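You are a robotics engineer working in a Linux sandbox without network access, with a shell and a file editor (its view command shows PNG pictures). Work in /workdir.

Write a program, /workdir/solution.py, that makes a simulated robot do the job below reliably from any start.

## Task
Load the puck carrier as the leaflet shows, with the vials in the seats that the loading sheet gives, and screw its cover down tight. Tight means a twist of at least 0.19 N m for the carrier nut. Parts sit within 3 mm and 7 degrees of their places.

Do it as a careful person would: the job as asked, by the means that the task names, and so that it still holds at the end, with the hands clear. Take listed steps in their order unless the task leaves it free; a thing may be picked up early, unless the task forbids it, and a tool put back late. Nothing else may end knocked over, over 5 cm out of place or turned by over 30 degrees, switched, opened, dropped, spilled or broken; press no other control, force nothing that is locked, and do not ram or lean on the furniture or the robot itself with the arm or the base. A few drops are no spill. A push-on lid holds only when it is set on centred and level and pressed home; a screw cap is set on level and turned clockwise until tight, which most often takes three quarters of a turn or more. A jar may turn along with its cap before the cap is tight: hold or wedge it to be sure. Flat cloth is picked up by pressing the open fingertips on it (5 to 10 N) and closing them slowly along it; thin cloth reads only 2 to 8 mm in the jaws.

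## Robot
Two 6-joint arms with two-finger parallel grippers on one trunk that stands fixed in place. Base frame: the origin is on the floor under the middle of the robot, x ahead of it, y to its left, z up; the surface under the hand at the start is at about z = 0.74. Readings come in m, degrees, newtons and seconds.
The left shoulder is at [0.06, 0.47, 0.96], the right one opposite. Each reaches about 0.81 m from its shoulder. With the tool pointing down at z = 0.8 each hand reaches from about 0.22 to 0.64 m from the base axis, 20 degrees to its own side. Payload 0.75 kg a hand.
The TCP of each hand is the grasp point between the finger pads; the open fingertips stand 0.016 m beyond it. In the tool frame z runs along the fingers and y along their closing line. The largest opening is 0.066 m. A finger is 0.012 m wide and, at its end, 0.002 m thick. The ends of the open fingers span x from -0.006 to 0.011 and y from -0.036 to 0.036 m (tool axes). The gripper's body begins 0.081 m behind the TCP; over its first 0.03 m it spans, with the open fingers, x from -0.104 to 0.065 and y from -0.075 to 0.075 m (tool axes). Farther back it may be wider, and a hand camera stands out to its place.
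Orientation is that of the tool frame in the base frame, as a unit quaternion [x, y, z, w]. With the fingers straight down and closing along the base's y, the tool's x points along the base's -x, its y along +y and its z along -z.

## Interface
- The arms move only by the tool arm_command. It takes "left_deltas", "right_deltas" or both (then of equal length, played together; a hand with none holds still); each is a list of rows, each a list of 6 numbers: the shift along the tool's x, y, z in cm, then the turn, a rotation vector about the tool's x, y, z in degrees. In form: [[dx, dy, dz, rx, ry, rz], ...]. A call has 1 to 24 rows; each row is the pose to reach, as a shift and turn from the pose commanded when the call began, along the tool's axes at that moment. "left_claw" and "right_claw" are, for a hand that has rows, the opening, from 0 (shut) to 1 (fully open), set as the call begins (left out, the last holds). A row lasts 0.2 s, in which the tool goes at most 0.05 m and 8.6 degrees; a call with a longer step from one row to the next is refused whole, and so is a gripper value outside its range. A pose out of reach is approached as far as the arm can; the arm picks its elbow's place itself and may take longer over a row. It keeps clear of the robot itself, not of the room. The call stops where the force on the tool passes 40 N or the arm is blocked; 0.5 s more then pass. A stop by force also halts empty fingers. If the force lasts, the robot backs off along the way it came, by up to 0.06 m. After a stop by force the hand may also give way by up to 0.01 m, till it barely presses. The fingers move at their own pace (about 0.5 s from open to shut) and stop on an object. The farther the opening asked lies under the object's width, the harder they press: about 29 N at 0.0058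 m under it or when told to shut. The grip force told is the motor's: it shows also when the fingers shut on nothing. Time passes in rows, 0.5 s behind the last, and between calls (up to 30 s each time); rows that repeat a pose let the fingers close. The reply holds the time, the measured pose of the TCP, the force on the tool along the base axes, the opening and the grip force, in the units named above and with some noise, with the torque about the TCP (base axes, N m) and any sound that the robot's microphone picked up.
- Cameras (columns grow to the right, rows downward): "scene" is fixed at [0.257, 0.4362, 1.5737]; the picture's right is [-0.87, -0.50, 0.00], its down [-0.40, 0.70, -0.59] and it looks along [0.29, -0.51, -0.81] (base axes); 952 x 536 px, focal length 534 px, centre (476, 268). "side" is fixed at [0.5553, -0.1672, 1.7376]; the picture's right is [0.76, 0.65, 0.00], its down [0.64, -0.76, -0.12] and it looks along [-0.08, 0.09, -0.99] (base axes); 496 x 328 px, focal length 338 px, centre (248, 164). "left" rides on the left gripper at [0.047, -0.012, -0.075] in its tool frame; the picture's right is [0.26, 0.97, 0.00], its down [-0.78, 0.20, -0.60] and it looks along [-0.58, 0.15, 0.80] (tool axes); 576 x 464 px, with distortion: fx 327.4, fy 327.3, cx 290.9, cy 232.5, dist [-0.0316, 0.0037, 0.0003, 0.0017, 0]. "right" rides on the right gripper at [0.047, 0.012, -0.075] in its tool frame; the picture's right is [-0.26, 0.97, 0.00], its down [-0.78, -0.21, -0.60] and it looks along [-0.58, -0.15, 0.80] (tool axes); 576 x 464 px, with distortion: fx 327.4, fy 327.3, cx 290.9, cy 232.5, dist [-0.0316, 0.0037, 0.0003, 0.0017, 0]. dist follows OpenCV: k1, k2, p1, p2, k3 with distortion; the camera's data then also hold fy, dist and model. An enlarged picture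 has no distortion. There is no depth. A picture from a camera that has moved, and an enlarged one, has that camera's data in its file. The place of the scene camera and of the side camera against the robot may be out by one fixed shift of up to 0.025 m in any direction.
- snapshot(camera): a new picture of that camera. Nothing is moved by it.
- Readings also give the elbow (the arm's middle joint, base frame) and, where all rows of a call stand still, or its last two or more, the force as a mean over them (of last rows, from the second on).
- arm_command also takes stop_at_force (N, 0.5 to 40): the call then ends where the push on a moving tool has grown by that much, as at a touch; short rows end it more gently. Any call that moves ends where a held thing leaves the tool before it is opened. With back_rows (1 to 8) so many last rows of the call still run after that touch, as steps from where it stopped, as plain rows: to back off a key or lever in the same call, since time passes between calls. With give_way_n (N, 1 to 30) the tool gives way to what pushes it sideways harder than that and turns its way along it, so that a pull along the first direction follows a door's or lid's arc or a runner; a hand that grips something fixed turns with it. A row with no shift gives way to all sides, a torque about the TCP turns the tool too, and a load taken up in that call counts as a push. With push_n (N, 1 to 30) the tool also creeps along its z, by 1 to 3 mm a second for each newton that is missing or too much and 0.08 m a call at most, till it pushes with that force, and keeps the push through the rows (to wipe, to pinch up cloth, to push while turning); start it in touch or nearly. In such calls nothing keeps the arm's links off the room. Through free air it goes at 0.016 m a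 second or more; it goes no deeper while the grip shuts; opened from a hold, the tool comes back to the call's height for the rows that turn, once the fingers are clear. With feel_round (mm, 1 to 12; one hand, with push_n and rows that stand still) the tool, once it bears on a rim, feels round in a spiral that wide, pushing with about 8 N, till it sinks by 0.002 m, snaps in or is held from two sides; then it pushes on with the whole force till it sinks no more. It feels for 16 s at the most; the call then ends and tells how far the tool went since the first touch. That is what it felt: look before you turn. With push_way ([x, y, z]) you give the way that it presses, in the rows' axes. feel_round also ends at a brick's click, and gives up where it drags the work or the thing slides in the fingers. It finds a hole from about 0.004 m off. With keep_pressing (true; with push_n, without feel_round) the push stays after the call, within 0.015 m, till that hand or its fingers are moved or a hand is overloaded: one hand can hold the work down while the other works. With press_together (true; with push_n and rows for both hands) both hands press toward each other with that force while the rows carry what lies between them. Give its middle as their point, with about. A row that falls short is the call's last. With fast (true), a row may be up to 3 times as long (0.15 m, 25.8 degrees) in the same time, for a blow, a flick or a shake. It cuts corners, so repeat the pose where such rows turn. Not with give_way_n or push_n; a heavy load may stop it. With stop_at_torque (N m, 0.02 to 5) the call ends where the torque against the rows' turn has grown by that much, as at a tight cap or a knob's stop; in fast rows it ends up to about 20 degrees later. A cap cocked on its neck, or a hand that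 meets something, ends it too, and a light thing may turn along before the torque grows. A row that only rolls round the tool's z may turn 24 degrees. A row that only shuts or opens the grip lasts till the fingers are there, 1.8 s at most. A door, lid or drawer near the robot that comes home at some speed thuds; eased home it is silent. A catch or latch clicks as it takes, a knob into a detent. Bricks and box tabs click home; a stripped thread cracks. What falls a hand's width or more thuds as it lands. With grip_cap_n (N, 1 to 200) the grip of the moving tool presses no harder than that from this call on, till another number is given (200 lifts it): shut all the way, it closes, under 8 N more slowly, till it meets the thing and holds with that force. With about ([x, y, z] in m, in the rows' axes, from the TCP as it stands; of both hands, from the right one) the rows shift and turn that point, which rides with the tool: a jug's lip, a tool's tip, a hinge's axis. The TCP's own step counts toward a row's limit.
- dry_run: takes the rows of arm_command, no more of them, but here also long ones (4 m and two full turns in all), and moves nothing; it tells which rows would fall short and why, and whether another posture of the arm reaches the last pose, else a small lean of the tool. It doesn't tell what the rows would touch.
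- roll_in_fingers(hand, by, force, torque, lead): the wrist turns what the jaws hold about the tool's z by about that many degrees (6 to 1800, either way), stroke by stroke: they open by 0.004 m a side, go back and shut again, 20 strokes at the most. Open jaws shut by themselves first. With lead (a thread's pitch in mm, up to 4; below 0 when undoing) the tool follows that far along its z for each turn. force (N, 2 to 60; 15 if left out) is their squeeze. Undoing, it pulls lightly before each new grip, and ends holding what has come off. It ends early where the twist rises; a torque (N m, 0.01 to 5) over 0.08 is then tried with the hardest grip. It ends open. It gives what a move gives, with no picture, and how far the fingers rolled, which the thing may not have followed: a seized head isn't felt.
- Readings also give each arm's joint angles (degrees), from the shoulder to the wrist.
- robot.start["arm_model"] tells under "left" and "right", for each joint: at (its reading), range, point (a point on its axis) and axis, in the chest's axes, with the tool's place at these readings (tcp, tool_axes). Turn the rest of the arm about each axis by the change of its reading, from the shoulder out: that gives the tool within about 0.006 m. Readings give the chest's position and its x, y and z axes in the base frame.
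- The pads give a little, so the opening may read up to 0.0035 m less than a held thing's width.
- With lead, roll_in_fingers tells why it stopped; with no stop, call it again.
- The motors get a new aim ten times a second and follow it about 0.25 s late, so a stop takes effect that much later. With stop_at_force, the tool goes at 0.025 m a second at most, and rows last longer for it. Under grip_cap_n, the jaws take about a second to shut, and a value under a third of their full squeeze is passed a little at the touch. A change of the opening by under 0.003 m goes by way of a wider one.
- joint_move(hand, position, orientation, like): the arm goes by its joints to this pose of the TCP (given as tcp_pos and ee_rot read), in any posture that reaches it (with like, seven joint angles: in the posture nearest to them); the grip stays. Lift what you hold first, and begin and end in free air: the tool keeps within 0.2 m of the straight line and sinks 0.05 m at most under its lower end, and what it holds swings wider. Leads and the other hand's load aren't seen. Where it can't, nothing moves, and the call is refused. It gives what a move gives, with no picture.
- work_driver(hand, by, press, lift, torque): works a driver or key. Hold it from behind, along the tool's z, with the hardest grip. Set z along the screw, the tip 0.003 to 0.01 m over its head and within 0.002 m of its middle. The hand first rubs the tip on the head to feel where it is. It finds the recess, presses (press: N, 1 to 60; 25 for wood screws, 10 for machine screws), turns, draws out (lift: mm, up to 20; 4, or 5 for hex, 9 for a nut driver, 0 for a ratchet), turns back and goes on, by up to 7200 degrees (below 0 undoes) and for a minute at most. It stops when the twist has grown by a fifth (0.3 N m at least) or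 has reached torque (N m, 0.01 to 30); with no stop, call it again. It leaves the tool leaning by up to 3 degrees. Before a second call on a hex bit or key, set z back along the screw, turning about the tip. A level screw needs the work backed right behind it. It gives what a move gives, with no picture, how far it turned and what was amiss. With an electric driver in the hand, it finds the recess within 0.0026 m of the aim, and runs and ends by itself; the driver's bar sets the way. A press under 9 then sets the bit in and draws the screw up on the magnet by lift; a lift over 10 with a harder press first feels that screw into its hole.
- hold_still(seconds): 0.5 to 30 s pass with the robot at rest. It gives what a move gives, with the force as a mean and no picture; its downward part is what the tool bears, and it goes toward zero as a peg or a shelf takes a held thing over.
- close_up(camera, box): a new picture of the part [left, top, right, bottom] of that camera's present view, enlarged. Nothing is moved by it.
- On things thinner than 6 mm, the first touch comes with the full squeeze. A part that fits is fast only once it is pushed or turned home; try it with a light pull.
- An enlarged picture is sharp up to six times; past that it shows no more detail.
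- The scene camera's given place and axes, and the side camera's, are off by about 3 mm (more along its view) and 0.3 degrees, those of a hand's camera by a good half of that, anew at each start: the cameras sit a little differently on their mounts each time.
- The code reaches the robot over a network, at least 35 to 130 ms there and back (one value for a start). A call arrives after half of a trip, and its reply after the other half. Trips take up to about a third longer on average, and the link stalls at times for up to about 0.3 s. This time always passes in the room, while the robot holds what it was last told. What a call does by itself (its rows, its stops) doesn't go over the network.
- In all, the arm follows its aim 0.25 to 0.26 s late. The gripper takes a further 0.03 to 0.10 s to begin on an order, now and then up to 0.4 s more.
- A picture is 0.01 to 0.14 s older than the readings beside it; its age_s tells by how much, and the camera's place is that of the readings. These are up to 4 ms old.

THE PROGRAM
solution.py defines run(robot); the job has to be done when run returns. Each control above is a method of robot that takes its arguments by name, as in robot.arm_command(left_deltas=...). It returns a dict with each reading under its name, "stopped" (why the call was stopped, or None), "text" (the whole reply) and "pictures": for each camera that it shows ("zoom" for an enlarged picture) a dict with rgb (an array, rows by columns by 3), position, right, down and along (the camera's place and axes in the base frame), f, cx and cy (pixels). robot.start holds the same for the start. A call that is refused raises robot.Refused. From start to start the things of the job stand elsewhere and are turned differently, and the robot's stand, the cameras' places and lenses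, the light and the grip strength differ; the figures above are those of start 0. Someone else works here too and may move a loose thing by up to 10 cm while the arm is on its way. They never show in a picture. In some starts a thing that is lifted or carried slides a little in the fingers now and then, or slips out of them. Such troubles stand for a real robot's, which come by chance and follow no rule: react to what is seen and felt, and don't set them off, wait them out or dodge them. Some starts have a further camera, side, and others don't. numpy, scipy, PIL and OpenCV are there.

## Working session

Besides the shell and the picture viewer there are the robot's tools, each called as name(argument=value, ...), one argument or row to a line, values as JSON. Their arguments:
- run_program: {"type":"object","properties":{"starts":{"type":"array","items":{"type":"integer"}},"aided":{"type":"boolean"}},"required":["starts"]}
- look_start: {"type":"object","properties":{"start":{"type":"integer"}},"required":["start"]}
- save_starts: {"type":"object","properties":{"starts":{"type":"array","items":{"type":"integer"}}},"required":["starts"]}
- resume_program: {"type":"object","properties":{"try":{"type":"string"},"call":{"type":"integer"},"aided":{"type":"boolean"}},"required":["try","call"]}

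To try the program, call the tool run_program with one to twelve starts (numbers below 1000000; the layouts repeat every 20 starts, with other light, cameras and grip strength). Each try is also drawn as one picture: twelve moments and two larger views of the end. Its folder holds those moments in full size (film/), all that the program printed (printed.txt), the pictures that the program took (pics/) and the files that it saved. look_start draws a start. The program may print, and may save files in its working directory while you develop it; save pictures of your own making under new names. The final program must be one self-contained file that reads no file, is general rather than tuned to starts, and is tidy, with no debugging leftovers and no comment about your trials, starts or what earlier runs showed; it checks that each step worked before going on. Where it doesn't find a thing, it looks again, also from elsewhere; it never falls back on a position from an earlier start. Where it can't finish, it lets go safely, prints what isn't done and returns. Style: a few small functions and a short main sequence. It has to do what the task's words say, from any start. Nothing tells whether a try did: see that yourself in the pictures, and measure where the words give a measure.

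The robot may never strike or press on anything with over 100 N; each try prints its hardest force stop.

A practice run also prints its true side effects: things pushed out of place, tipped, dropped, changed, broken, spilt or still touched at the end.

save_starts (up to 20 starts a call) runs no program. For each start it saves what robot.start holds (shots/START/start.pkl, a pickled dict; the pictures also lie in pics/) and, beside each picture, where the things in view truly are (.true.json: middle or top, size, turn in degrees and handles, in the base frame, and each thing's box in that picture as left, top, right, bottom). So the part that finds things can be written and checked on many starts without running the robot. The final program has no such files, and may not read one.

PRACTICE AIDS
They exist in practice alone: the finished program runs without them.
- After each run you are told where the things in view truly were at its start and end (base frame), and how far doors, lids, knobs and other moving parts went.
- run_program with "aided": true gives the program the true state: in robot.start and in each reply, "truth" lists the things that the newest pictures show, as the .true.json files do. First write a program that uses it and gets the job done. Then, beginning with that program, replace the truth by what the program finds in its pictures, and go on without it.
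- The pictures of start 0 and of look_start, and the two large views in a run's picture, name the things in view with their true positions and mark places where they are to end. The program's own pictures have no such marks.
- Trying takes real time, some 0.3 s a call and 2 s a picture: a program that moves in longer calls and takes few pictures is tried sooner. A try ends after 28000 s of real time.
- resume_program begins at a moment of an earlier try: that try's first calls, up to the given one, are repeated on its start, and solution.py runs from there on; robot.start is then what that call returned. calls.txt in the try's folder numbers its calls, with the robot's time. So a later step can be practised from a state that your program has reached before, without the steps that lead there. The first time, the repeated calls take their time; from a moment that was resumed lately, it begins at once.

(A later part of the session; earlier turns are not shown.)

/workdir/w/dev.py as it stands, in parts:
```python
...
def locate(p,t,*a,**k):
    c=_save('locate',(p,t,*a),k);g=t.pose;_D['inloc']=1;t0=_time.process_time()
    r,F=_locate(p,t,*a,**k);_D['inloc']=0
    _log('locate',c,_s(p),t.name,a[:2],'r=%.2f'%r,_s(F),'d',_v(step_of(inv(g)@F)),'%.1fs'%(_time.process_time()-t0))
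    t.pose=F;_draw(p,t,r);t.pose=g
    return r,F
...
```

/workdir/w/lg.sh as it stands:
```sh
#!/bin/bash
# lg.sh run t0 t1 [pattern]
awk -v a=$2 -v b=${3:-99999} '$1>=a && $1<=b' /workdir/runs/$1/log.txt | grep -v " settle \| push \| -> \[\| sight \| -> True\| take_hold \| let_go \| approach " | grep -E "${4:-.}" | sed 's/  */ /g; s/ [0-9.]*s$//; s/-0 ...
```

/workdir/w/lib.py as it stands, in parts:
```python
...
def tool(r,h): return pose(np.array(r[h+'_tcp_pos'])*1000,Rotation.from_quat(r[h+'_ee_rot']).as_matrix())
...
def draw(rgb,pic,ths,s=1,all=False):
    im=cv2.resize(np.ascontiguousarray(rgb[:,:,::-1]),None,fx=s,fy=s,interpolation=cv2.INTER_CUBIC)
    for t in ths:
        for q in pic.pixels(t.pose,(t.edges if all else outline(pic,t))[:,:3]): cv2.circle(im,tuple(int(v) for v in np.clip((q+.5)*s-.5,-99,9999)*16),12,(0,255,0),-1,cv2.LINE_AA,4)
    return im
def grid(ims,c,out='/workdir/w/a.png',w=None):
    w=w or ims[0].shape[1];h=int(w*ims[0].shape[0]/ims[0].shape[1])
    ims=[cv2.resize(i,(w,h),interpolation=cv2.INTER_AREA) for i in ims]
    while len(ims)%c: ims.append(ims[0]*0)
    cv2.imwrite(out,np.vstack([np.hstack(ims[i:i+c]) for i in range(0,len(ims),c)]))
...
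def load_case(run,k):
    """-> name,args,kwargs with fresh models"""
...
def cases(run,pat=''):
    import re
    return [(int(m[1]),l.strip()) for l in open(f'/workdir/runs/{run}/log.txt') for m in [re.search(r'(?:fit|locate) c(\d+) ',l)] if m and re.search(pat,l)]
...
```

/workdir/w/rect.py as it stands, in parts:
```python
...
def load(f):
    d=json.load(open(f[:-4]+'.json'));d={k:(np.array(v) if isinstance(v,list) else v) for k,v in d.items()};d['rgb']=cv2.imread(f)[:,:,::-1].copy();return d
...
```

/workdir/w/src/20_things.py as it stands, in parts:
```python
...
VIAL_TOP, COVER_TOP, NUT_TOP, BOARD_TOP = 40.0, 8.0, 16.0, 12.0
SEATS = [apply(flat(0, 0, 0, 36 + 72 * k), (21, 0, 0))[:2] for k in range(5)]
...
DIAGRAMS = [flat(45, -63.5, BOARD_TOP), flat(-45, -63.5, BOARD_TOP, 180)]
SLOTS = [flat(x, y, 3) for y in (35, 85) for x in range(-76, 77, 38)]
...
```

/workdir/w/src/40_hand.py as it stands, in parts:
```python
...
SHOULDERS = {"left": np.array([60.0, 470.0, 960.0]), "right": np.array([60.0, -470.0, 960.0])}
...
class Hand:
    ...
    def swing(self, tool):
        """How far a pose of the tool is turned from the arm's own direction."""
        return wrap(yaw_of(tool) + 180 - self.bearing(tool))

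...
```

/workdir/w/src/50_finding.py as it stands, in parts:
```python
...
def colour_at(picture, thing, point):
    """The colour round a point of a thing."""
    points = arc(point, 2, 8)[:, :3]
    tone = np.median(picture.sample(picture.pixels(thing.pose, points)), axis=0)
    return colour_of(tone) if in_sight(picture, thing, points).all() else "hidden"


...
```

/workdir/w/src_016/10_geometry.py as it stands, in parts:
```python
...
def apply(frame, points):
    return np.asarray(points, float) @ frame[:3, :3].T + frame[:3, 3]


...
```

run_program(
  starts=[7,10,12,14,15,16,17,18,19,20,21,22],
)

```text
start 7: the program ran to its end; ended at 212 s after 158 calls; force stops 0; side effects: none; picture: runs/017_start7/film.png
truly, at the start (base frame, m): puck carrier middle [0.54, -0.052, 0.779], turned -81.0 degrees; orange vial puck middle [0.467, 0.149, 0.763], turned 85.0 degrees; teal vial puck middle [0.464, 0.27, 0.763], turned -83.0 degrees; red sample vial middle [0.592, -0.294, 0.763], turned 88.0 degrees; yellow sample vial middle [0.545, -0.216, 0.763], turned 88.0 degrees; blue sample vial middle [0.54, -0.368, 0.763], turned 88.0 degrees; green sample vial middle [0.595, -0.218, 0.763], turned 88.0 degrees; black sample vial middle [0.542, -0.292, 0.763], turned 88.0 degrees; green sample vial middle [0.541, -0.33, 0.763], turned 88.0 degrees; blue sample vial middle [0.59, -0.37, 0.763], turned 88.0 degrees; red sample vial middle [0.544, -0.254, 0.763], turned 88.0 degrees; yellow sample vial middle [0.591, -0.332, 0.763], turned 88.0 degrees; carrier cover middle [0.594, 0.213, 0.763], turned -89.0 degrees; carrier nut middle [0.521, 0.211, 0.76], turned 91.0 degrees; puck board middle [0.526, 0.211, 0.75], turned -89.0 degrees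; vial board middle [0.508, -0.291, 0.746], turned -92.0 degrees
truly, at the end (base frame, m): puck carrier middle [0.54, -0.052, 0.779], turned -81.0 degrees; orange vial puck middle [0.467, 0.149, 0.763], turned 85.0 degrees; teal vial puck middle [0.464, 0.27, 0.763], turned -83.0 degrees; red sample vial middle [0.592, -0.294, 0.763], turned 88.0 degrees; yellow sample vial middle [0.545, -0.216, 0.763], turned 88.0 degrees; blue sample vial middle [0.54, -0.368, 0.763], turned 88.0 degrees; green sample vial middle [0.595, -0.218, 0.763], turned 88.0 degrees; black sample vial middle [0.542, -0.292, 0.763], turned 88.0 degrees; green sample vial middle [0.541, -0.33, 0.763], turned 88.0 degrees; blue sample vial middle [0.59, -0.37, 0.763], turned 88.0 degrees; red sample vial middle [0.544, -0.254, 0.763], turned 88.0 degrees; yellow sample vial middle [0.591, -0.332, 0.763], turned 88.0 degrees; carrier cover middle [0.594, 0.213, 0.763], turned -89.0 degrees; carrier nut middle [0.521, 0.211, 0.76], turned 91.0 degrees; vial board middle [0.508, -0.291, 0.746], turned -92.0 degrees; puck board middle [0.526, 0.211, 0.75], turned -89.0 degrees
Trouble: the sheet does not read as a load of these pucks and vials.
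Trouble: the sheet does not read as a load of these pucks and vials.
Trouble: the sheet does not read as a load of these pucks and vials.
Trouble: the sheet does not read as a load of these pucks and vials.
Trouble: the sheet does not read as a load of these pucks and vials.
Trouble: the sheet does not read as a load of these pucks and vials.
Giving up, since a step fails again and again. Not done: pucks, vials, cover, nut.

start 10: the program ran to its end; ended at 188 s after 171 calls; force stops 0; side effects: none; picture: runs/017_start10/film.png
truly, at the start (base frame, m): puck carrier middle [0.539, -0.032, 0.779], turned -65.0 degrees; orange vial puck middle [0.479, 0.158, 0.763], turned 84.0 degrees; teal vial puck middle [0.48, 0.278, 0.763], turned -84.0 degrees; red sample vial middle [0.624, -0.293, 0.763], turned 95.0 degrees; yellow sample vial middle [0.568, -0.222, 0.763], turned 95.0 degrees; blue sample vial middle [0.582, -0.373, 0.763], turned 95.0 degrees; green sample vial middle [0.617, -0.217, 0.763], turned 95.0 degrees; black sample vial middle [0.575, -0.297, 0.763], turned 95.0 degrees; green sample vial middle [0.578, -0.335, 0.763], turned 95.0 degrees; blue sample vial middle [0.631, -0.368, 0.763], turned 95.0 degrees; red sample vial middle [0.571, -0.259, 0.763], turned 95.0 degrees; yellow sample vial middle [0.628, -0.331, 0.763], turned 95.0 degrees; carrier cover middle [0.608, 0.218, 0.763], turned -90.0 degrees; carrier nut middle [0.535, 0.218, 0.76], turned 90.0 degrees; vial board middle [0.54, -0.3, 0.746], turned -85.0 degrees; purple sample vial middle [0.621, -0.255, 0.763], turned 95.0 degrees
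truly, at the end (base frame, m): puck carrier middle [0.539, -0.032, 0.779], turned -65.0 degrees; orange vial puck middle [0.479, 0.158, 0.763], turned 84.0 degrees; teal vial puck middle [0.48, 0.278, 0.763], turned -84.0 degrees; red sample vial middle [0.624, -0.293, 0.763], turned 95.0 degrees; yellow sample vial middle [0.568, -0.222, 0.763], turned 95.0 degrees; blue sample vial middle [0.582, -0.373, 0.763], turned 95.0 degrees; green sample vial middle [0.617, -0.217, 0.763], turned 95.0 degrees; black sample vial middle [0.575, -0.297, 0.763], turned 95.0 degrees; green sample vial middle [0.578, -0.335, 0.763], turned 95.0 degrees; blue sample vial middle [0.631, -0.368, 0.763], turned 95.0 degrees; red sample vial middle [0.571, -0.259, 0.763], turned 95.0 degrees; yellow sample vial middle [0.628, -0.331, 0.763], turned 95.0 degrees; carrier cover middle [0.608, 0.218, 0.763], turned -90.0 degrees; carrier nut middle [0.535, 0.218, 0.76], turned 90.0 degrees; vial board middle [0.54, -0.3, 0.746], turned -85.0 degrees; puck board middle [0.54, 0.218, 0.75], turned -90.0 degrees
Trouble: the sheet does not read as a load of these pucks and vials.
Trouble: the sheet does not read as a load of these pucks and vials.
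Trouble: the sheet does not read as a load of these pucks and vials.
Trouble: the sheet does not read as a load of these pucks and vials.
Trouble: the sheet does not read as a load of these pucks and vials.
Trouble: the sheet does not read as a load of these pucks and vials.
Giving up, since a step fails again and again. Not done: pucks, vials, cover, nut.

start 12: the program ran to its end; ended at 172 s after 140 calls; force stops 0; side effects: none; picture: runs/017_start12/film.png
truly, at the start (base frame, m): puck carrier middle [0.536, -0.019, 0.779], turned -102.0 degrees; orange vial puck middle [0.475, 0.149, 0.763], turned 90.0 degrees; teal vial puck middle [0.463, 0.269, 0.763], turned -78.0 degrees; red sample vial middle [0.625, -0.293, 0.763], turned 85.0 degrees; yellow sample vial middle [0.582, -0.213, 0.763], turned 85.0 degrees; blue sample vial middle [0.569, -0.365, 0.763], turned 85.0 degrees; green sample vial middle [0.631, -0.218, 0.763], turned 85.0 degrees; black sample vial middle [0.575, -0.289, 0.763], turned 85.0 degrees; green sample vial middle [0.572, -0.327, 0.763], turned 85.0 degrees; blue sample vial middle [0.618, -0.369, 0.763], turned 85.0 degrees; red sample vial middle [0.578, -0.251, 0.763], turned 85.0 degrees; yellow sample vial middle [0.622, -0.331, 0.763], turned 85.0 degrees; carrier cover middle [0.597, 0.222, 0.763], turned -84.0 degrees; carrier nut middle [0.524, 0.214, 0.76], turned 96.0 degrees; vial board middle [0.54, -0.286, 0.746], turned -95.0 degrees; purple sample vial middle [0.628, -0.256, 0.763], turned 85.0 degrees
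truly, at the end (base frame, m): puck carrier middle [0.536, -0.019, 0.779], turned -102.0 degrees; orange vial puck middle [0.475, 0.149, 0.763], turned 90.0 degrees; teal vial puck middle [0.463, 0.269, 0.763], turned -78.0 degrees; red sample vial middle [0.625, -0.293, 0.763], turned 85.0 degrees; yellow sample vial middle [0.582, -0.213, 0.763], turned 85.0 degrees; blue sample vial middle [0.569, -0.365, 0.763], turned 85.0 degrees; green sample vial middle [0.631, -0.218, 0.763], turned 85.0 degrees; black sample vial middle [0.575, -0.289, 0.763], turned 85.0 degrees; green sample vial middle [0.572, -0.327, 0.763], turned 85.0 degrees; blue sample vial middle [0.618, -0.369, 0.763], turned 85.0 degrees; red sample vial middle [0.578, -0.251, 0.763], turned 85.0 degrees; yellow sample vial middle [0.622, -0.331, 0.763], turned 85.0 degrees; carrier cover middle [0.597, 0.222, 0.763], turned -84.0 degrees; carrier nut middle [0.524, 0.214, 0.76], turned 96.0 degrees; puck board middle [0.529, 0.215, 0.75], turned -84.0 degrees; vial board middle [0.54, -0.286, 0.746], turned -95.0 degrees
Trouble: the sheet does not read as a load of these pucks and vials.
Trouble: the sheet does not read as a load of these pucks and vials.
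Trouble: the sheet does not read as a load of these pucks and vials.
Trouble: the sheet does not read as a load of these pucks and vials.
Trouble: the sheet does not read as a load of these pucks and vials.
Trouble: the sheet does not read as a load of these pucks and vials.
Giving up, since a step fails again and again. Not done: pucks, vials, cover, nut.

start 14: the program ran to its end; ended at 938 s after 735 calls; force stops 0; side effects: none; picture: runs/017_start14/film.png
truly, at the start (base frame, m): puck carrier middle [0.542, -0.032, 0.779], turned -87.0 degrees; orange vial puck middle [0.469, 0.168, 0.763], turned 85.0 degrees; teal vial puck middle [0.467, 0.288, 0.763], turned -83.0 degrees; red sample vial middle [0.614, -0.285, 0.763], turned 86.0 degrees; yellow sample vial middle [0.569, -0.206, 0.763], turned 86.0 degrees; blue sample vial middle [0.559, -0.358, 0.763], turned 86.0 degrees; green sample vial middle [0.619, -0.21, 0.763], turned 86.0 degrees; black sample vial middle [0.564, -0.282, 0.763], turned 86.0 degrees; green sample vial middle [0.562, -0.32, 0.763], turned 86.0 degrees; blue sample vial middle [0.609, -0.361, 0.763], turned 86.0 degrees; red sample vial middle [0.567, -0.244, 0.763], turned 86.0 degrees; yellow sample vial middle [0.612, -0.323, 0.763], turned 86.0 degrees; carrier cover middle [0.596, 0.23, 0.763], turned -89.0 degrees; carrier nut middle [0.523, 0.229, 0.76], turned 91.0 degrees; puck board middle [0.528, 0.229, 0.75], turned -89.0 degrees; vial board middle [0.529, -0.28, 0.746], turned -94.0 degrees
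truly, at the end (base frame, m): puck carrier middle [0.318, 0.022, 0.779], turned -159.0 degrees; orange vial puck middle [0.36, 0.039, 0.763], turned 18.0 degrees; teal vial puck middle [0.276, 0.007, 0.763], turned -160.0 degrees; red sample vial middle [0.34, 0.032, 0.778], turned 85.0 degrees; yellow sample vial middle [0.275, 0.029, 0.778], turned 66.0 degrees; blue sample vial middle [0.288, -0.009, 0.778], turned 135.0 degrees; green sample vial middle [0.38, 0.033, 0.778], turned 116.0 degrees; black sample vial middle [0.361, 0.018, 0.778], turned 163.0 degrees; green sample vial middle [0.295, 0.014, 0.778], turned 131.0 degrees; blue sample vial middle [0.372, 0.056, 0.778], turned 99.0 degrees; red sample vial middle [0.255, 0.013, 0.778], turned 129.0 degrees; yellow sample vial middle [0.347, 0.055, 0.778], turned 128.0 degrees; carrier cover middle [0.318, 0.022, 0.803], turned -159.0 degrees; carrier nut middle [0.318, 0.022, 0.815], turned -9.0 degrees; puck board middle [0.528, 0.229, 0.75], turned -89.0 degrees; vial board middle [0.529, -0.28, 0.746], turned -94.0 degrees
Trouble: the sheet does not read as a load of these pucks and vials.
The carrier is loaded and its nut is tight.

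start 15: the program ran to its end; ended at 1088 s after 776 calls; force stops 0; side effects: none; picture: runs/017_start15/film.png
truly, at the start (base frame, m): puck carrier middle [0.539, -0.017, 0.779], turned -89.0 degrees; orange vial puck middle [0.474, 0.181, 0.763], turned 78.0 degrees; teal vial puck middle [0.487, 0.3, 0.763], turned -90.0 degrees; red sample vial middle [0.596, -0.293, 0.763], turned 75.0 degrees; yellow sample vial middle [0.567, -0.207, 0.763], turned 75.0 degrees; blue sample vial middle [0.528, -0.354, 0.763], turned 75.0 degrees; green sample vial middle [0.615, -0.22, 0.763], turned 75.0 degrees; black sample vial middle [0.547, -0.281, 0.763], turned 75.0 degrees; green sample vial middle [0.538, -0.317, 0.763], turned 75.0 degrees; blue sample vial middle [0.576, -0.367, 0.763], turned 75.0 degrees; red sample vial middle [0.557, -0.244, 0.763], turned 75.0 degrees; yellow sample vial middle [0.586, -0.33, 0.763], turned 75.0 degrees; carrier cover middle [0.608, 0.227, 0.763], turned -96.0 degrees; carrier nut middle [0.535, 0.235, 0.76], turned 84.0 degrees; vial board middle [0.514, -0.272, 0.746], turned -105.0 degrees; purple sample vial middle [0.606, -0.257, 0.763], turned 75.0 degrees
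truly, at the end (base frame, m): puck carrier middle [0.319, -0.01, 0.779], turned -124.0 degrees; orange vial puck middle [0.344, 0.028, 0.763], turned 56.0 degrees; teal vial puck middle [0.294, -0.046, 0.763], turned -124.0 degrees; red sample vial middle [0.333, 0.011, 0.778], turned 112.0 degrees; yellow sample vial middle [0.281, -0.03, 0.778], turned 72.0 degrees; blue sample vial middle [0.314, -0.052, 0.778], turned 120.0 degrees; green sample vial middle [0.364, 0.036, 0.778], turned 111.0 degrees; black sample vial middle [0.357, 0.012, 0.778], turned 55.0 degrees; green sample vial middle [0.306, -0.029, 0.778], turned 160.0 degrees; blue sample vial middle [0.344, 0.049, 0.778], turned 121.0 degrees; red sample vial middle [0.274, -0.053, 0.778], turned 146.0 degrees; yellow sample vial middle [0.324, 0.034, 0.778], turned 123.0 degrees; carrier cover middle [0.319, -0.009, 0.803], turned -124.0 degrees; carrier nut middle [0.319, -0.01, 0.815], turned -19.0 degrees; vial board middle [0.514, -0.272, 0.746], turned -105.0 degrees; puck board middle [0.54, 0.234, 0.75], turned -96.0 degrees
Trouble: the sheet does not read as a load of these pucks and vials.
Trouble: the sheet does not read as a load of these pucks and vials.
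Trouble: the sheet does not read as a load of these pucks and vials.
Trouble: the sheet does not read as a load of these pucks and vials.
Trouble: the sheet does not read as a load of these pucks and vials.
The carrier is loaded and its nut is tight.

start 16: the program ran to its end; ended at 538 s after 362 calls; force stops 0; side effects: none; picture: runs/017_start16/film.png
truly, at the start (base frame, m): puck carrier middle [0.544, -0.043, 0.779], turned -84.0 degrees; orange vial puck middle [0.463, 0.16, 0.763], turned 77.0 degrees; teal vial puck middle [0.478, 0.279, 0.763], turned -91.0 degrees; red sample vial middle [0.59, -0.289, 0.763], turned 83.0 degrees; yellow sample vial middle [0.549, -0.207, 0.763], turned 83.0 degrees; blue sample vial middle [0.531, -0.358, 0.763], turned 83.0 degrees; green sample vial middle [0.599, -0.213, 0.763], turned 83.0 degrees; black sample vial middle [0.54, -0.283, 0.763], turned 83.0 degrees; green sample vial middle [0.535, -0.321, 0.763], turned 83.0 degrees; blue sample vial middle [0.581, -0.364, 0.763], turned 83.0 degrees; red sample vial middle [0.545, -0.245, 0.763], turned 83.0 degrees; yellow sample vial middle [0.585, -0.327, 0.763], turned 83.0 degrees; carrier cover middle [0.598, 0.203, 0.763], turned -97.0 degrees; carrier nut middle [0.525, 0.212, 0.76], turned 83.0 degrees; puck board middle [0.53, 0.212, 0.75], turned -97.0 degrees; vial board middle [0.505, -0.279, 0.746], turned -97.0 degrees
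truly, at the end (base frame, m): puck carrier middle [0.315, 0.01, 0.779], turned -139.0 degrees; orange vial puck middle [0.348, 0.04, 0.763], turned 41.0 degrees; teal vial puck middle [0.48, 0.267, 0.763], turned -92.0 degrees; red sample vial middle [0.59, -0.289, 0.763], turned 83.0 degrees; yellow sample vial middle [0.549, -0.207, 0.763], turned 83.0 degrees; blue sample vial middle [0.531, -0.358, 0.763], turned 83.0 degrees; green sample vial middle [0.599, -0.213, 0.763], turned 83.0 degrees; black sample vial middle [0.54, -0.283, 0.763], turned 83.0 degrees; green sample vial middle [0.535, -0.321, 0.763], turned 83.0 degrees; blue sample vial middle [0.581, -0.364, 0.763], turned 83.0 degrees; red sample vial middle [0.545, -0.245, 0.763], turned 83.0 degrees; yellow sample vial middle [0.585, -0.327, 0.763], turned 83.0 degrees; carrier cover middle [0.598, 0.203, 0.763], turned -97.0 degrees; carrier nut middle [0.525, 0.212, 0.76], turned 83.0 degrees; vial board middle [0.505, -0.279, 0.746], turned -97.0 degrees; puck board middle [0.53, 0.212, 0.75], turned -97.0 degrees
Trouble: the sheet does not read as a load of these pucks and vials.
Trouble: the fingers missed the carrier.
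Trouble: the left arm was stopped: stopped in row 8 (left hand): the held thing left the tool; the commanded pose is now the measured one.
Trouble: the right arm does not get where it is sent.
Trouble: the teal puck is not to be seen over its place.
Trouble: the right arm does not get where it is sent.
Trouble: the teal puck is not to be seen over its place.
Trouble: the teal puck is not to be seen over its place.
Trouble: the teal puck is not to be seen over its place.
Giving up, since a step fails again and again. Not done: pucks, vials, cover, nut.

start 17: the program ran to its end; ended at 1059 s after 802 calls; force stops 1, the hardest at 45 N; side effects: none; picture: runs/017_start17/film.png
truly, at the start (base frame, m): puck carrier middle [0.534, -0.039, 0.779], turned -92.0 degrees; orange vial puck middle [0.466, 0.148, 0.763], turned 77.0 degrees; teal vial puck middle [0.481, 0.267, 0.763], turned -91.0 degrees; red sample vial middle [0.613, -0.287, 0.763], turned 97.0 degrees; yellow sample vial middle [0.555, -0.217, 0.763], turned 97.0 degrees; blue sample vial middle [0.573, -0.368, 0.763], turned 97.0 degrees; green sample vial middle [0.604, -0.211, 0.763], turned 97.0 degrees; black sample vial middle [0.564, -0.293, 0.763], turned 97.0 degrees; green sample vial middle [0.568, -0.331, 0.763], turned 97.0 degrees; blue sample vial middle [0.622, -0.362, 0.763], turned 97.0 degrees; red sample vial middle [0.559, -0.255, 0.763], turned 97.0 degrees; yellow sample vial middle [0.618, -0.325, 0.763], turned 97.0 degrees; carrier cover middle [0.6, 0.191, 0.763], turned -97.0 degrees; carrier nut middle [0.528, 0.2, 0.76], turned 83.0 degrees; puck board middle [0.533, 0.2, 0.75], turned -97.0 degrees; vial board middle [0.529, -0.297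, 0.746], turned -83.0 degrees
truly, at the end (base frame, m): puck carrier middle [0.302, 0.0, 0.779], turned -83.0 degrees; orange vial puck middle [0.297, 0.044, 0.763], turned 97.0 degrees; teal vial puck middle [0.308, -0.044, 0.763], turned -82.0 degrees; red sample vial middle [0.299, 0.024, 0.778], turned 169.0 degrees; yellow sample vial middle [0.287, -0.041, 0.778], turned 131.0 degrees; blue sample vial middle [0.326, -0.035, 0.778], turned 146.0 degrees; green sample vial middle [0.308, 0.063, 0.778], turned 176.0 degrees; black sample vial middle [0.318, 0.041, 0.778], turned 129.0 degrees; green sample vial middle [0.305, -0.023, 0.778], turned 141.0 degrees; blue sample vial middle [0.283, 0.06, 0.778], turned 154.0 degrees; red sample vial middle [0.298, -0.063, 0.778], turned -167.0 degrees; yellow sample vial middle [0.278, 0.035, 0.778], turned 146.0 degrees; carrier cover middle [0.301, -0.001, 0.803], turned -83.0 degrees; carrier nut middle [0.302, 0.0, 0.815], turned -16.0 degrees; vial board middle [0.528, -0.297, 0.746], turned -83.0 degrees; puck board middle [0.533, 0.199, 0.75], turned -97.0 degrees
Trouble: the left arm was stopped: stopped in row 3 (left hand): the force on the tool passed its limit at 45 N (the readings are from after the stop); the commanded pose is now the measured one.
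The carrier is loaded and its nut is tight.

start 18: the program ran to its end; ended at 1077 s after 780 calls; force stops 0; side effects: none; picture: runs/017_start18/film.png
truly, at the start (base frame, m): puck carrier middle [0.528, -0.015, 0.779], turned -89.0 degrees; orange vial puck middle [0.486, 0.164, 0.763], turned 90.0 degrees; teal vial puck middle [0.472, 0.284, 0.763], turned -78.0 degrees; red sample vial middle [0.609, -0.279, 0.763], turned 81.0 degrees; yellow sample vial middle [0.572, -0.196, 0.763], turned 81.0 degrees; blue sample vial middle [0.548, -0.346, 0.763], turned 81.0 degrees; green sample vial middle [0.622, -0.204, 0.763], turned 81.0 degrees; black sample vial middle [0.56, -0.271, 0.763], turned 81.0 degrees; green sample vial middle [0.554, -0.308, 0.763], turned 81.0 degrees; blue sample vial middle [0.597, -0.354, 0.763], turned 81.0 degrees; red sample vial middle [0.566, -0.233, 0.763], turned 81.0 degrees; yellow sample vial middle [0.603, -0.316, 0.763], turned 81.0 degrees; carrier cover middle [0.606, 0.238, 0.763], turned -84.0 degrees; carrier nut middle [0.534, 0.23, 0.76], turned 96.0 degrees; vial board middle [0.525, -0.265, 0.746], turned -99.0 degrees; purple sample vial middle [0.616, -0.241, 0.763], turned 81.0 degrees
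truly, at the end (base frame, m): puck carrier middle [0.332, 0.001, 0.779], turned -44.0 degrees; orange vial puck middle [0.3, 0.033, 0.763], turned 135.0 degrees; teal vial puck middle [0.364, -0.029, 0.763], turned -44.0 degrees; red sample vial middle [0.314, 0.019, 0.778], turned 65.0 degrees; yellow sample vial middle [0.346, -0.038, 0.778], turned 107.0 degrees; blue sample vial middle [0.373, -0.01, 0.778], turned 121.0 degrees; green sample vial middle [0.296, 0.054, 0.778], turned 72.0 degrees; black sample vial middle [0.318, 0.043, 0.778], turned 131.0 degrees; green sample vial middle [0.35, -0.014, 0.778], turned 148.0 degrees; blue sample vial middle [0.279, 0.037, 0.778], turned 135.0 degrees; red sample vial middle [0.368, -0.049, 0.778], turned 29.0 degrees; yellow sample vial middle [0.29, 0.015, 0.778], turned 131.0 degrees; carrier cover middle [0.332, 0.001, 0.803], turned -44.0 degrees; carrier nut middle [0.332, 0.001, 0.815], turned -8.0 degrees; vial board middle [0.524, -0.265, 0.746], turned -100.0 degrees; puck board middle [0.539, 0.231, 0.75], turned -84.0 degrees
Trouble: the fingers missed the carrier.
The carrier is loaded and its nut is tight.

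start 19: the program ran to its end; ended at 167 s after 134 calls; force stops 0; side effects: none; picture: runs/017_start19/film.png
truly, at the start (base frame, m): puck carrier middle [0.528, -0.015, 0.779], turned -88.0 degrees; orange vial puck middle [0.486, 0.158, 0.763], turned 93.0 degrees; teal vial puck middle [0.468, 0.277, 0.763], turned -75.0 degrees; red sample vial middle [0.595, -0.281, 0.763], turned 79.0 degrees; yellow sample vial middle [0.56, -0.197, 0.763], turned 79.0 degrees; blue sample vial middle [0.531, -0.346, 0.763], turned 79.0 degrees; green sample vial middle [0.609, -0.207, 0.763], turned 79.0 degrees; black sample vial middle [0.546, -0.272, 0.763], turned 79.0 degrees; green sample vial middle [0.539, -0.309, 0.763], turned 79.0 degrees; blue sample vial middle [0.581, -0.356, 0.763], turned 79.0 degrees; red sample vial middle [0.553, -0.234, 0.763], turned 79.0 degrees; yellow sample vial middle [0.588, -0.319, 0.763], turned 79.0 degrees; carrier cover middle [0.603, 0.237, 0.763], turned -81.0 degrees; carrier nut middle [0.531, 0.226, 0.76], turned 99.0 degrees; vial board middle [0.512, -0.265, 0.746], turned -101.0 degrees; purple sample vial middle [0.602, -0.244, 0.763], turned 79.0 degrees
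truly, at the end (base frame, m): puck carrier middle [0.528, -0.015, 0.779], turned -88.0 degrees; orange vial puck middle [0.486, 0.158, 0.763], turned 93.0 degrees; teal vial puck middle [0.468, 0.277, 0.763], turned -75.0 degrees; red sample vial middle [0.595, -0.281, 0.763], turned 79.0 degrees; yellow sample vial middle [0.56, -0.197, 0.763], turned 79.0 degrees; blue sample vial middle [0.531, -0.346, 0.763], turned 79.0 degrees; green sample vial middle [0.609, -0.207, 0.763], turned 79.0 degrees; black sample vial middle [0.546, -0.272, 0.763], turned 79.0 degrees; green sample vial middle [0.539, -0.309, 0.763], turned 79.0 degrees; blue sample vial middle [0.581, -0.356, 0.763], turned 79.0 degrees; red sample vial middle [0.553, -0.234, 0.763], turned 79.0 degrees; yellow sample vial middle [0.588, -0.319, 0.763], turned 79.0 degrees; carrier cover middle [0.603, 0.237, 0.763], turned -81.0 degrees; carrier nut middle [0.531, 0.226, 0.76], turned 99.0 degrees; vial board middle [0.512, -0.265, 0.746], turned -101.0 degrees; puck board middle [0.536, 0.227, 0.75], turned -81.0 degrees
Trouble: the sheet does not read as a load of these pucks and vials.
Trouble: the sheet does not read as a load of these pucks and vials.
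Trouble: the sheet does not read as a load of these pucks and vials.
Trouble: the sheet does not read as a load of these pucks and vials.
Trouble: the sheet does not read as a load of these pucks and vials.
Trouble: the sheet does not read as a load of these pucks and vials.
Giving up, since a step fails again and again. Not done: pucks, vials, cover, nut.

start 20: the program ran to its end; ended at 186 s after 155 calls; force stops 0; side effects: none; picture: runs/017_start20/film.png
truly, at the start (base frame, m): puck carrier middle [0.541, -0.036, 0.779], turned -94.0 degrees; orange vial puck middle [0.48, 0.158, 0.763], turned 89.0 degrees; teal vial puck middle [0.468, 0.278, 0.763], turned -79.0 degrees; red sample vial middle [0.627, -0.267, 0.763], turned 91.0 degrees; yellow sample vial middle [0.575, -0.192, 0.763], turned 91.0 degrees; blue sample vial middle [0.579, -0.344, 0.763], turned 91.0 degrees; green sample vial middle [0.625, -0.191, 0.763], turned 91.0 degrees; black sample vial middle [0.577, -0.268, 0.763], turned 91.0 degrees; green sample vial middle [0.578, -0.306, 0.763], turned 91.0 degrees; blue sample vial middle [0.629, -0.343, 0.763], turned 91.0 degrees; red sample vial middle [0.576, -0.23, 0.763], turned 91.0 degrees; yellow sample vial middle [0.628, -0.305, 0.763], turned 91.0 degrees; carrier cover middle [0.601, 0.23, 0.763], turned -85.0 degrees; carrier nut middle [0.529, 0.223, 0.76], turned 95.0 degrees; puck board middle [0.534, 0.223, 0.75], turned -85.0 degrees; vial board middle [0.542, -0.269, 0.746], turned -89.0 degrees
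truly, at the end (base frame, m): puck carrier middle [0.541, -0.036, 0.779], turned -94.0 degrees; orange vial puck middle [0.48, 0.158, 0.763], turned 89.0 degrees; teal vial puck middle [0.468, 0.278, 0.763], turned -79.0 degrees; red sample vial middle [0.627, -0.267, 0.763], turned 91.0 degrees; yellow sample vial middle [0.575, -0.192, 0.763], turned 91.0 degrees; blue sample vial middle [0.579, -0.344, 0.763], turned 91.0 degrees; green sample vial middle [0.625, -0.191, 0.763], turned 91.0 degrees; black sample vial middle [0.577, -0.268, 0.763], turned 91.0 degrees; green sample vial middle [0.578, -0.306, 0.763], turned 91.0 degrees; blue sample vial middle [0.629, -0.343, 0.763], turned 91.0 degrees; red sample vial middle [0.576, -0.23, 0.763], turned 91.0 degrees; yellow sample vial middle [0.628, -0.305, 0.763], turned 91.0 degrees; carrier cover middle [0.601, 0.23, 0.763], turned -85.0 degrees; carrier nut middle [0.529, 0.223, 0.76], turned 95.0 degrees; puck board middle [0.534, 0.223, 0.75], turned -85.0 degrees; vial board middle [0.542, -0.269, 0.746], turned -89.0 degrees
Trouble: the sheet does not read as a load of these pucks and vials.
Trouble: the sheet does not read as a load of these pucks and vials.
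Trouble: the sheet does not read as a load of these pucks and vials.
Trouble: the sheet does not read as a load of these pucks and vials.
Trouble: the sheet does not read as a load of these pucks and vials.
Trouble: the sheet does not read as a load of these pucks and vials.
Giving up, since a step fails again and again. Not done: pucks, vials, cover, nut.

start 21: the program ran to its end; ended at 192 s after 177 calls; force stops 0; side effects: none; picture: runs/017_start21/film.png
truly, at the start (base frame, m): puck carrier middle [0.538, -0.049, 0.779], turned -92.0 degrees; orange vial puck middle [0.475, 0.179, 0.763], turned 92.0 degrees; teal vial puck middle [0.459, 0.298, 0.763], turned -76.0 degrees; red sample vial middle [0.596, -0.269, 0.763], turned 91.0 degrees; yellow sample vial middle [0.545, -0.194, 0.763], turned 91.0 degrees; blue sample vial middle [0.548, -0.346, 0.763], turned 91.0 degrees; green sample vial middle [0.595, -0.193, 0.763], turned 91.0 degrees; black sample vial middle [0.546, -0.27, 0.763], turned 91.0 degrees; green sample vial middle [0.547, -0.308, 0.763], turned 91.0 degrees; blue sample vial middle [0.598, -0.345, 0.763], turned 91.0 degrees; red sample vial middle [0.545, -0.232, 0.763], turned 91.0 degrees; yellow sample vial middle [0.597, -0.307, 0.763], turned 91.0 degrees; carrier cover middle [0.594, 0.255, 0.763], turned -82.0 degrees; carrier nut middle [0.521, 0.245, 0.76], turned 98.0 degrees; vial board middle [0.511, -0.271, 0.746], turned -89.0 degrees; puck board middle [0.526, 0.246, 0.75], turned -82.0 degrees
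truly, at the end (base frame, m): puck carrier middle [0.538, -0.049, 0.779], turned -92.0 degrees; orange vial puck middle [0.475, 0.179, 0.763], turned 92.0 degrees; teal vial puck middle [0.459, 0.298, 0.763], turned -76.0 degrees; red sample vial middle [0.596, -0.269, 0.763], turned 91.0 degrees; yellow sample vial middle [0.545, -0.194, 0.763], turned 91.0 degrees; blue sample vial middle [0.548, -0.346, 0.763], turned 91.0 degrees; green sample vial middle [0.595, -0.193, 0.763], turned 91.0 degrees; black sample vial middle [0.546, -0.27, 0.763], turned 91.0 degrees; green sample vial middle [0.547, -0.308, 0.763], turned 91.0 degrees; blue sample vial middle [0.598, -0.345, 0.763], turned 91.0 degrees; red sample vial middle [0.545, -0.232, 0.763], turned 91.0 degrees; yellow sample vial middle [0.597, -0.307, 0.763], turned 91.0 degrees; carrier cover middle [0.594, 0.255, 0.763], turned -82.0 degrees; carrier nut middle [0.521, 0.245, 0.76], turned 98.0 degrees; vial board middle [0.511, -0.271, 0.746], turned -89.0 degrees; puck board middle [0.526, 0.246, 0.75], turned -82.0 degrees
Trouble: the sheet does not read as a load of these pucks and vials.
Trouble: the sheet does not read as a load of these pucks and vials.
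Trouble: the sheet does not read as a load of these pucks and vials.
Trouble: the sheet does not read as a load of these pucks and vials.
Trouble: the sheet does not read as a load of these pucks and vials.
Trouble: the sheet does not read as a load of these pucks and vials.
Giving up, since a step fails again and again. Not done: pucks, vials, cover, nut.

start 22: the program ran to its end; ended at 934 s after 734 calls; force stops 0; side effects: none; picture: runs/017_start22/film.png
truly, at the start (base frame, m): puck carrier middle [0.534, -0.035, 0.779], turned -110.0 degrees; orange vial puck middle [0.486, 0.158, 0.763], turned 99.0 degrees; teal vial puck middle [0.455, 0.274, 0.763], turned -69.0 degrees; red sample vial middle [0.635, -0.286, 0.763], turned 87.0 degrees; yellow sample vial middle [0.589, -0.208, 0.763], turned 87.0 degrees; blue sample vial middle [0.581, -0.36, 0.763], turned 87.0 degrees; green sample vial middle [0.639, -0.211, 0.763], turned 87.0 degrees; black sample vial middle [0.585, -0.284, 0.763], turned 87.0 degrees; green sample vial middle [0.583, -0.322, 0.763], turned 87.0 degrees; blue sample vial middle [0.631, -0.362, 0.763], turned 87.0 degrees; red sample vial middle [0.587, -0.246, 0.763], turned 87.0 degrees; yellow sample vial middle [0.633, -0.324, 0.763], turned 87.0 degrees; carrier cover middle [0.595, 0.249, 0.763], turned -75.0 degrees; carrier nut middle [0.524, 0.23, 0.76], turned 105.0 degrees; puck board middle [0.529, 0.231, 0.75], turned -75.0 degrees; vial board middle [0.55, -0.282, 0.746], turned -93.0 degrees
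truly, at the end (base frame, m): puck carrier middle [0.318, -0.005, 0.779], turned -120.0 degrees; orange vial puck middle [0.341, 0.034, 0.763], turned 62.0 degrees; teal vial puck middle [0.295, -0.044, 0.763], turned -121.0 degrees; red sample vial middle [0.332, 0.016, 0.778], turned 130.0 degrees; yellow sample vial middle [0.281, -0.028, 0.778], turned 106.0 degrees; blue sample vial middle [0.316, -0.049, 0.778], turned 135.0 degrees; green sample vial middle [0.36, 0.044, 0.778], turned 132.0 degrees; black sample vial middle [0.356, 0.019, 0.778], turned 74.0 degrees; green sample vial middle [0.306, -0.026, 0.778], turned 172.0 degrees; blue sample vial middle [0.339, 0.055, 0.778], turned 144.0 degrees; red sample vial middle [0.276, -0.052, 0.778], turned 154.0 degrees; yellow sample vial middle [0.321, 0.038, 0.778], turned 136.0 degrees; carrier cover middle [0.318, -0.005, 0.803], turned -120.0 degrees; carrier nut middle [0.318, -0.005, 0.815], turned 4.0 degrees; puck board middle [0.529, 0.231, 0.75], turned -75.0 degrees; vial board middle [0.549, -0.282, 0.746], turned -93.0 degrees
Trouble: the sheet does not read as a load of these pucks and vials.
The carrier is loaded and its nut is tight.
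```

```bash
cd /workdir; cat > w/t10.py <<'E'
exec(open('/workdir/w/lib.py').read())
ims=[]
for run in sys.argv[1:]:
    cs=[c for c in cases(run,'vial board') if '(400' not in c[1]][:12]
    for k,l in cs:
        n,a,kw=load_case(run,k);p,b=a[:2]
        r,b.pose=locate(*a)
        caps=[colour_at(p,b,apply(s,(0,0,VIAL_TOP-3))) for s in SLOTS]
        rings=[colour_at(p,b,apply(d,(32,0,0))) for d in DIAGRAMS]
        dots=[colour_at(p,b,apply(d,(*s,0))) for d in DIAGRAMS for s in SEATS]
        f=lambda L:' '.join(str(c)[:3] for c in L)
        print(k,'%.2f %4.0f'%(r,p.hands[0].swing(p.hands[0].pose)),f(caps),'|',f(rings),'|',f(dots));ims.append(draw(p.rgb,p,[b]))
grid(ims[1:12:2],3,w=500)
E
python3 w/t10.py 017_start7 017_start20
```

```text
16 0.52    0 yel red bla gre blu gre pur red yel blu | tea ora | Non blu gre yel red blu yel red bla gre
17 0.51   -0 yel red bla gre blu gre pur red yel blu | tea ora | Non blu gre yel red blu yel red bla gre
18 0.50  -23 hid red bla gre blu gre pur red yel blu | tea ora | Non blu gre yel red blu yel red bla gre
19 0.50   22 yel red bla gre blu gre pur red yel hid | tea ora | Non blu gre yel hid blu yel red bla hid
20 0.51   23 yel red bla gre blu gre pur red yel hid | tea hid | Non blu gre yel red blu yel red bla hid
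21 0.49  -45 hid red bla gre blu hid pur red yel blu | tea ora | Non blu gre yel red blu yel red bla gre
22 0.48  -45 hid red bla gre blu hid pur red yel blu | tea ora | Non blu gre yel red blu yel red bla gre
23 0.51   45 yel red bla gre blu gre pur red yel blu | hid hid | Non blu gre yel hid hid yel red hid hid
24 0.52    1 yel red bla gre blu gre pur red yel blu | tea ora | Non blu gre yel red blu yel red bla gre
25 0.51   -0 yel red bla gre blu gre pur red yel blu | tea ora | Non blu gre yel red blu yel red bla gre
26 0.50  -23 hid red bla gre blu gre pur red yel blu | tea ora | Non blu gre yel red blu yel red bla gre
27 0.50   22 yel red bla gre blu gre pur red yel hid | tea ora | Non blu gre yel hid blu yel red bla hid
15 0.55    0 yel red bla gre blu gre pur red yel blu | tea ora | Non blu gre yel red blu yel red bla gre
16 0.58    0 yel red bla gre blu gre pur red yel blu | tea ora | Non blu gre yel red blu yel red bla gre
17 0.55  -22 hid red bla gre blu hid pur red yel blu | tea ora | Non blu gre yel red blu yel red bla gre
18 0.56   22 yel red bla gre blu gre pur red yel hid | tea ora | Non blu gre yel red blu yel red bla gre
19 0.51  -44 yel red bla gre blu hid pur red yel blu | tea hid | Non blu gre yel red hid yel red bla gre
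20 0.54   44 yel red bla gre blu gre pur red yel blu | tea hid | Non blu gre yel red hid yel red bla hid
21 0.56   45 yel red bla gre blu gre pur red yel blu | tea hid | Non blu gre yel red blu yel red bla hid
22 0.57    0 yel red bla gre blu gre pur red yel blu | tea ora | Non blu gre yel red blu yel red bla gre
23 0.56   -0 yel red bla gre blu gre pur red yel blu | tea ora | Non blu gre yel red blu yel red bla gre
24 0.54  -23 hid red bla gre blu gre pur red yel blu | tea ora | Non blu gre yel red blu yel red bla gre
25 0.56   22 yel red bla gre blu gre pur red yel hid | tea ora | Non blu gre yel red blu yel red bla gre
26 0.50  -44 yel red bla gre blu hid pur red yel blu | tea hid | Non blu gre yel red hid yel red bla gre
```

```bash
cd /workdir; for s in 16 17 18; do echo == $s; grep -n '!!' runs/017_start$s/log.txt | cut -c1-110; done; n=$(grep -n '!!' runs/017_start17/log.txt | head -1 | cut -d: -f1); sed -n "$((n-16)),$((n+6))p" runs/017_start17/log.txt | sed 's/  */ /g' | cut -c1-170; n=$(grep -n '!!' runs/017_start18/log.txt | head -1 | cut -d: -f1); sed -n "$((n-16)),$((n))p" runs/017_start18/log.txt | sed 's/  */ /g'| cut -c1-170
```

```text
== 16
48:  52.3   !! Trouble('the sheet does not read as a load of these pucks and vials')
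129: 128.0     !! Trouble('the fingers missed the carrier')
197: 187.8      !! Trouble('the left arm was stopped: stopped in row 8 (left hand): the held thing left the to
486: 376.0       !! Trouble('the right arm does not get where it is sent')
530: 402.4      !! Trouble('the teal puck is not to be seen over its place')
569: 428.1       !! Trouble('the right arm does not get where it is sent')
613: 455.3      !! Trouble('the teal puck is not to be seen over its place')
657: 483.3      !! Trouble('the teal puck is not to be seen over its place')
701: 511.9      !! Trouble('the teal puck is not to be seen over its place')
702: 511.9   !! Trouble('a step fails again and again')
== 17
259: 213.6       !! Trouble('the left arm was stopped: stopped in row 3 (left hand): the force on the tool pas
== 18
78:  82.6     !! Trouble('the fingers missed the carrier')
 197.6 install left teal puck carrier [45.0 0.0 10.0 0.0 0.0] @call 142 c68
 197.6 load_puck left teal puck carrier [45.0 0.0 10.0 0.0 0.0] @call 142 c69
 197.6 pick_up left teal puck 
 197.6 take_hold left teal puck 28 False
 197.6 approach left teal puck False
 197.6 find left teal puck
 197.6 move left [296.6 31.2 885.0 97.3 173.2] [433.1 293.5 896.9 154.7 175.0] [433.1 293.5 896.9 154.7 175.0]
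 203.8 locate c70 P39 teal puck (40, 12) r=0.74 [483.3 265.4 751.1 -90.1 0.6] d [7.3 6.7 -0.9 0.6 -0.1 1.3] 0.1s
 203.8 move left [428.4 289.2 898.8 154.5 174.9] [481.8 265.7 885.0 89.9 172.0] [481.8 265.7 804.6 89.9 172.0]
 207.8 locate c71 P40 teal puck (20, 6) r=0.74 [480.6 265.8 751.0 -90.1 0.2] d [-0.1 -1.2 0.5 0.1 -0.2 -0.1] 0.1s
 209.0 claw call#147 66.0 -> 64.9 0.1
 209.0 move left [480.5 265.9 800.1 89.9 172.0]
 211.0 steer [-1.3 -0.5 -13.7] left [-4.0 0.0 -7.0] F [-2.2 2.8 11.4] w 64.9
 211.0 settle left [1.5 0.0 10.0] [480.5 266.0 767.0] 1.10
 212.2 steer [-4.0 0.0 -15.0] left [-4.6 -0.2 -15.0] F [-6.4 6.0 32.8] w 65.9
 213.6 TEXT arm_command stopped in row 3 (left hand): the force on the tool passed its limit at 45 N (the readings are from after the stop); the commanded pose is now the
 213.6 !! Trouble('the left arm was stopped: stopped in row 3 (left hand): the force on the tool passed its limit at 45 N (the readings are from after the stop); the comm
 213.6 draw_back left
 213.6 let_go left 70.00
 214.4 TEXT arm_command None ['stops so far: 1, the hardest at 45 N']
 214.4 claw call#152 66.0 -> 64.6 0.9
 217.5 TEXT arm_command None ['stops so far: 1, the hardest at 45 N']
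 217.5 steer [0.0 0.0 70.0] left [-2.2 -1.9 8.5] F [1.4 0.0 -2.2] w 65.1
 75.3 TEXT arm_command None ['right hand out of reach, approached as far as the arm can: row 2 (row 2: joint 2 at its end (1 is at the shoulder); short by 0.006 m and 0.0
 75.3 steer [0.2 -1.6 -26.5] left [0.0 -1.1 -25.8] F [-2.7 -1.3 1.5] w 29.8
 76.5 TEXT arm_command None ['right hand out of reach, approached as far as the arm can: row 3 (row 3: joint 2 at its end (1 is at the shoulder); short by 0.006 m and 0.0
 76.5 steer [0.0 -1.1 -25.8] left [1.5 -0.2 -17.6] F [2.4 1.7 0.2] w 29.8
 77.5 TEXT arm_command None ['right hand out of reach, approached as far as the arm can: row 2 (row 2: joint 2 at its end (1 is at the shoulder); short by 0.007 m and 0.0
 77.5 steer [1.5 -0.2 -17.6] left [1.6 0.5 -14.9] F [1.6 1.6 0.6] w 29.8
 78.5 TEXT arm_command None ['right hand out of reach, approached as far as the arm can: row 2 (row 2: joint 2 at its end (1 is at the shoulder); short by 0.01 m and 0.0 
 78.5 steer [1.6 0.5 -14.9] left [1.6 0.6 -14.1] F [-3.4 -2.3 0.7] w 29.8
 79.6 TEXT arm_command None ['right hand out of reach, approached as far as the arm can: row 2 (row 2: joint 2 at its end (1 is at the shoulder); short by 0.006 m and 0.0
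 79.6 steer [1.6 0.6 -14.1] left [0.9 0.2 -11.6] F [3.1 1.4 -0.6] w 29.8
 80.6 TEXT arm_command None ['right hand out of reach, approached as far as the arm can: row 2 (row 2: joint 2 at its end (1 is at the shoulder); short by 0.011 m and 0.0
 80.6 steer [0.9 0.2 -11.6] left [5.6 -5.8 -10.8] F [-2.9 -2.6 1.3] w 29.8
 81.6 TEXT arm_command None ['right hand out of reach, approached as far as the arm can: row 2 (row 2: joint 2 at its end (1 is at the shoulder); short by 0.005 m and 0.0
 81.6 steer [5.6 -5.8 -10.8] left [5.5 -5.2 -9.9] F [1.1 1.8 -0.5] w 29.8
 82.6 TEXT arm_command None ['right hand out of reach, approached as far as the arm can: row 2 (row 2: joint 2 at its end (1 is at the shoulder); short by 0.005 m and 0.0
 82.6 steer [5.5 -5.2 -9.9] left [4.5 -1.8 -8.6] F [-4.2 -1.2 0.8] w 29.8
 82.6 !! Trouble('the fingers missed the carrier')
```

```bash
cd /workdir; cat > w/jt.py <<'E'
# jt.py run hand t0 t1
exec(open('/workdir/w/lib.py').read())
run,h,t0,t1=sys.argv[1:5]
for n,k,r in pickle.load(open(f'/workdir/runs/{run}/calls.pkl','rb')):
    if h+'_deltas' in k and float(t0)<=r['clock']<=float(t1):
        w=apply(tool(r,h),(0,0,-200))-SHOULDERS[h]
        print(r['clock'],np.array(r[h+'_tcp_pos'])*1000,np.delete(r[h+'_joint angles'],2),'d %.0f circ %.0f'%(norm(w),np.hypot(norm(w[:2])-302,w[2]-47)),'SHORT'*('short by' in r['text']))
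E
python3 w/jt.py 017_start18 right 66 78;  W=130 w/lg.sh 017_start18 60 76 'locate|move'; W=200 w/lg.sh 017_start16 108 122 | head -12;  python3 w/jt.py 017_start16 right 112 122;  python3 w/jt.py 017_start16 left 112 122
```

```text
66.0 [621.6 -16.9 862.8] [ 32.6  62.1  38.6  37.6  40.8 -48.4] d 588 circ 286 
67.8 [623.2  -1.  829.3] [ 34.   68.1  33.3  36.6  38.1 -42.3] d 594 circ 297 
69.3 [629.  -17.9 846.5] [ 31.6  66.1  34.2  40.8  41.9 -48. ] d 593 circ 293 
71.2 [626.3 -18.9 845.6] [ 31.5  66.1  34.1  40.7  43.2 -48. ] d 593 circ 293 
72.0 [625.1  -8.6 846.2] [ 32.2  66.9  33.4  42.2  41.5 -49.4] d 594 circ 295 
74.3 [625.8 -10.3 805.8] [ 31.9  70.6  34.4  47.6  38.  -56.7] d 593 circ 301 SHORT
75.3 [626.  -10.7 805.1] [ 31.9  70.6  34.3  47.4  38.  -56.7] d 593 circ 302 SHORT
76.5 [624.5 -11.6 796.9] [ 31.9  70.8  35.7  49.1  37.  -58.7] d 592 circ 302 SHORT
77.5 [624.4 -12.3 794.2] [ 31.9  70.8  36.2  49.6  36.4 -59.3] d 591 circ 302 SHORT
 66 locate c22 P16 carrier (20, 6) r=0.34 [622.5 -0.6 740.2 -76.3 2.7] d [-17.6 -0.1 -0.6 -2.6 0.6 -1.6]
 66 move right [625.4 -4.4 845.9 -125.4 130]
 67.8 locate c23 P17 carrier (20, 6) r=0.45 [625.3 -8.2 744.3 -75.9 1.2] d [6.7 -4.5 4 -0.7 0.9 0.4]
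 67.8 move right [624.2 -13.3 850.1 -120.9 130]
 69.3 locate c24 P18 carrier (20, 6) r=0.48 [629.1 -7.1 743.8 -75.3 0.5] d [-1.5 2.9 -0.7 0.5 0.3 0.6]
 71.2 move right [626 -11.8 844.3 -120.9 130]
 109.1 locate c33 P27 carrier (40, 12) r=0.51 [425.5 -37.6 739.9 -136.6 3.2] d [-11.9 -2.2 -3.6 0 3.2 0]
 109.1 move left [385.3 5 913.1 125.2 174.2] [414.5 -39.5 885 79.9 162] [418.5 -44.5 848.1 79.9 162]
 113.3 locate c34 P28 carrier (20, 6) r=0.48 [417 -46.4 736.7 -137.6 0.6] d [2.6 0.5 -3.5 0 -0.6 -1]
 113.3 move left [418.1 -45.2 844.5 79.8 158]
 114.8 locate c35 P29 carrier (20, 6) r=0.49 [417.3 -45.3 736.4 -137.8 0.4] d [0.4 -0.6 -0.2 -0.4 0.2 -0.2]
 114.8 move left [417.6 -45.7 844.3 79.7 158]
 116.3 locate c36 P30 carrier (20, 6) r=0.47 [417.6 -46.5 737.4 -137.7 0.3] d [0.3 0.4 1 0.3 -0.1 0.1]
 118 claw call#73 30 -> 30.3 0.1
 118 move left [417.4 -45.7 840.2 79.7 158]
 121.7 steer [-2 1.5 -60.8] left [0 3 1.8] F [0.8 0 1] w 30.3
113.3 [417.  -44.6 853.6] [ 51.7  55.5  41.6  12.   69.5 -51.3] d 584 circ 279 
114.8 [418.4 -45.2 831.3] [ 50.9  57.8  41.5  14.7  68.1 -53.3] d 585 circ 280 
116.3 [415.5 -44.4 837.9] [ 50.8  57.3  41.3  15.2  69.5 -53.4] d 585 circ 280 
118.0 [415.7 -45.9 843.4] [ 50.8  56.8  41.3  15.4  69.4 -53.2] d 585 circ 279 
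118.9 [419.4 -47.2 844. ] [ 50.8  56.8  41.3  14.9  68.4 -53.3] d 585 circ 280 
121.7 [417.1 -48.5 781.4] [ 51.2  59.8  47.9  15.9  57.4 -55.8] d 575 circ 275 
```

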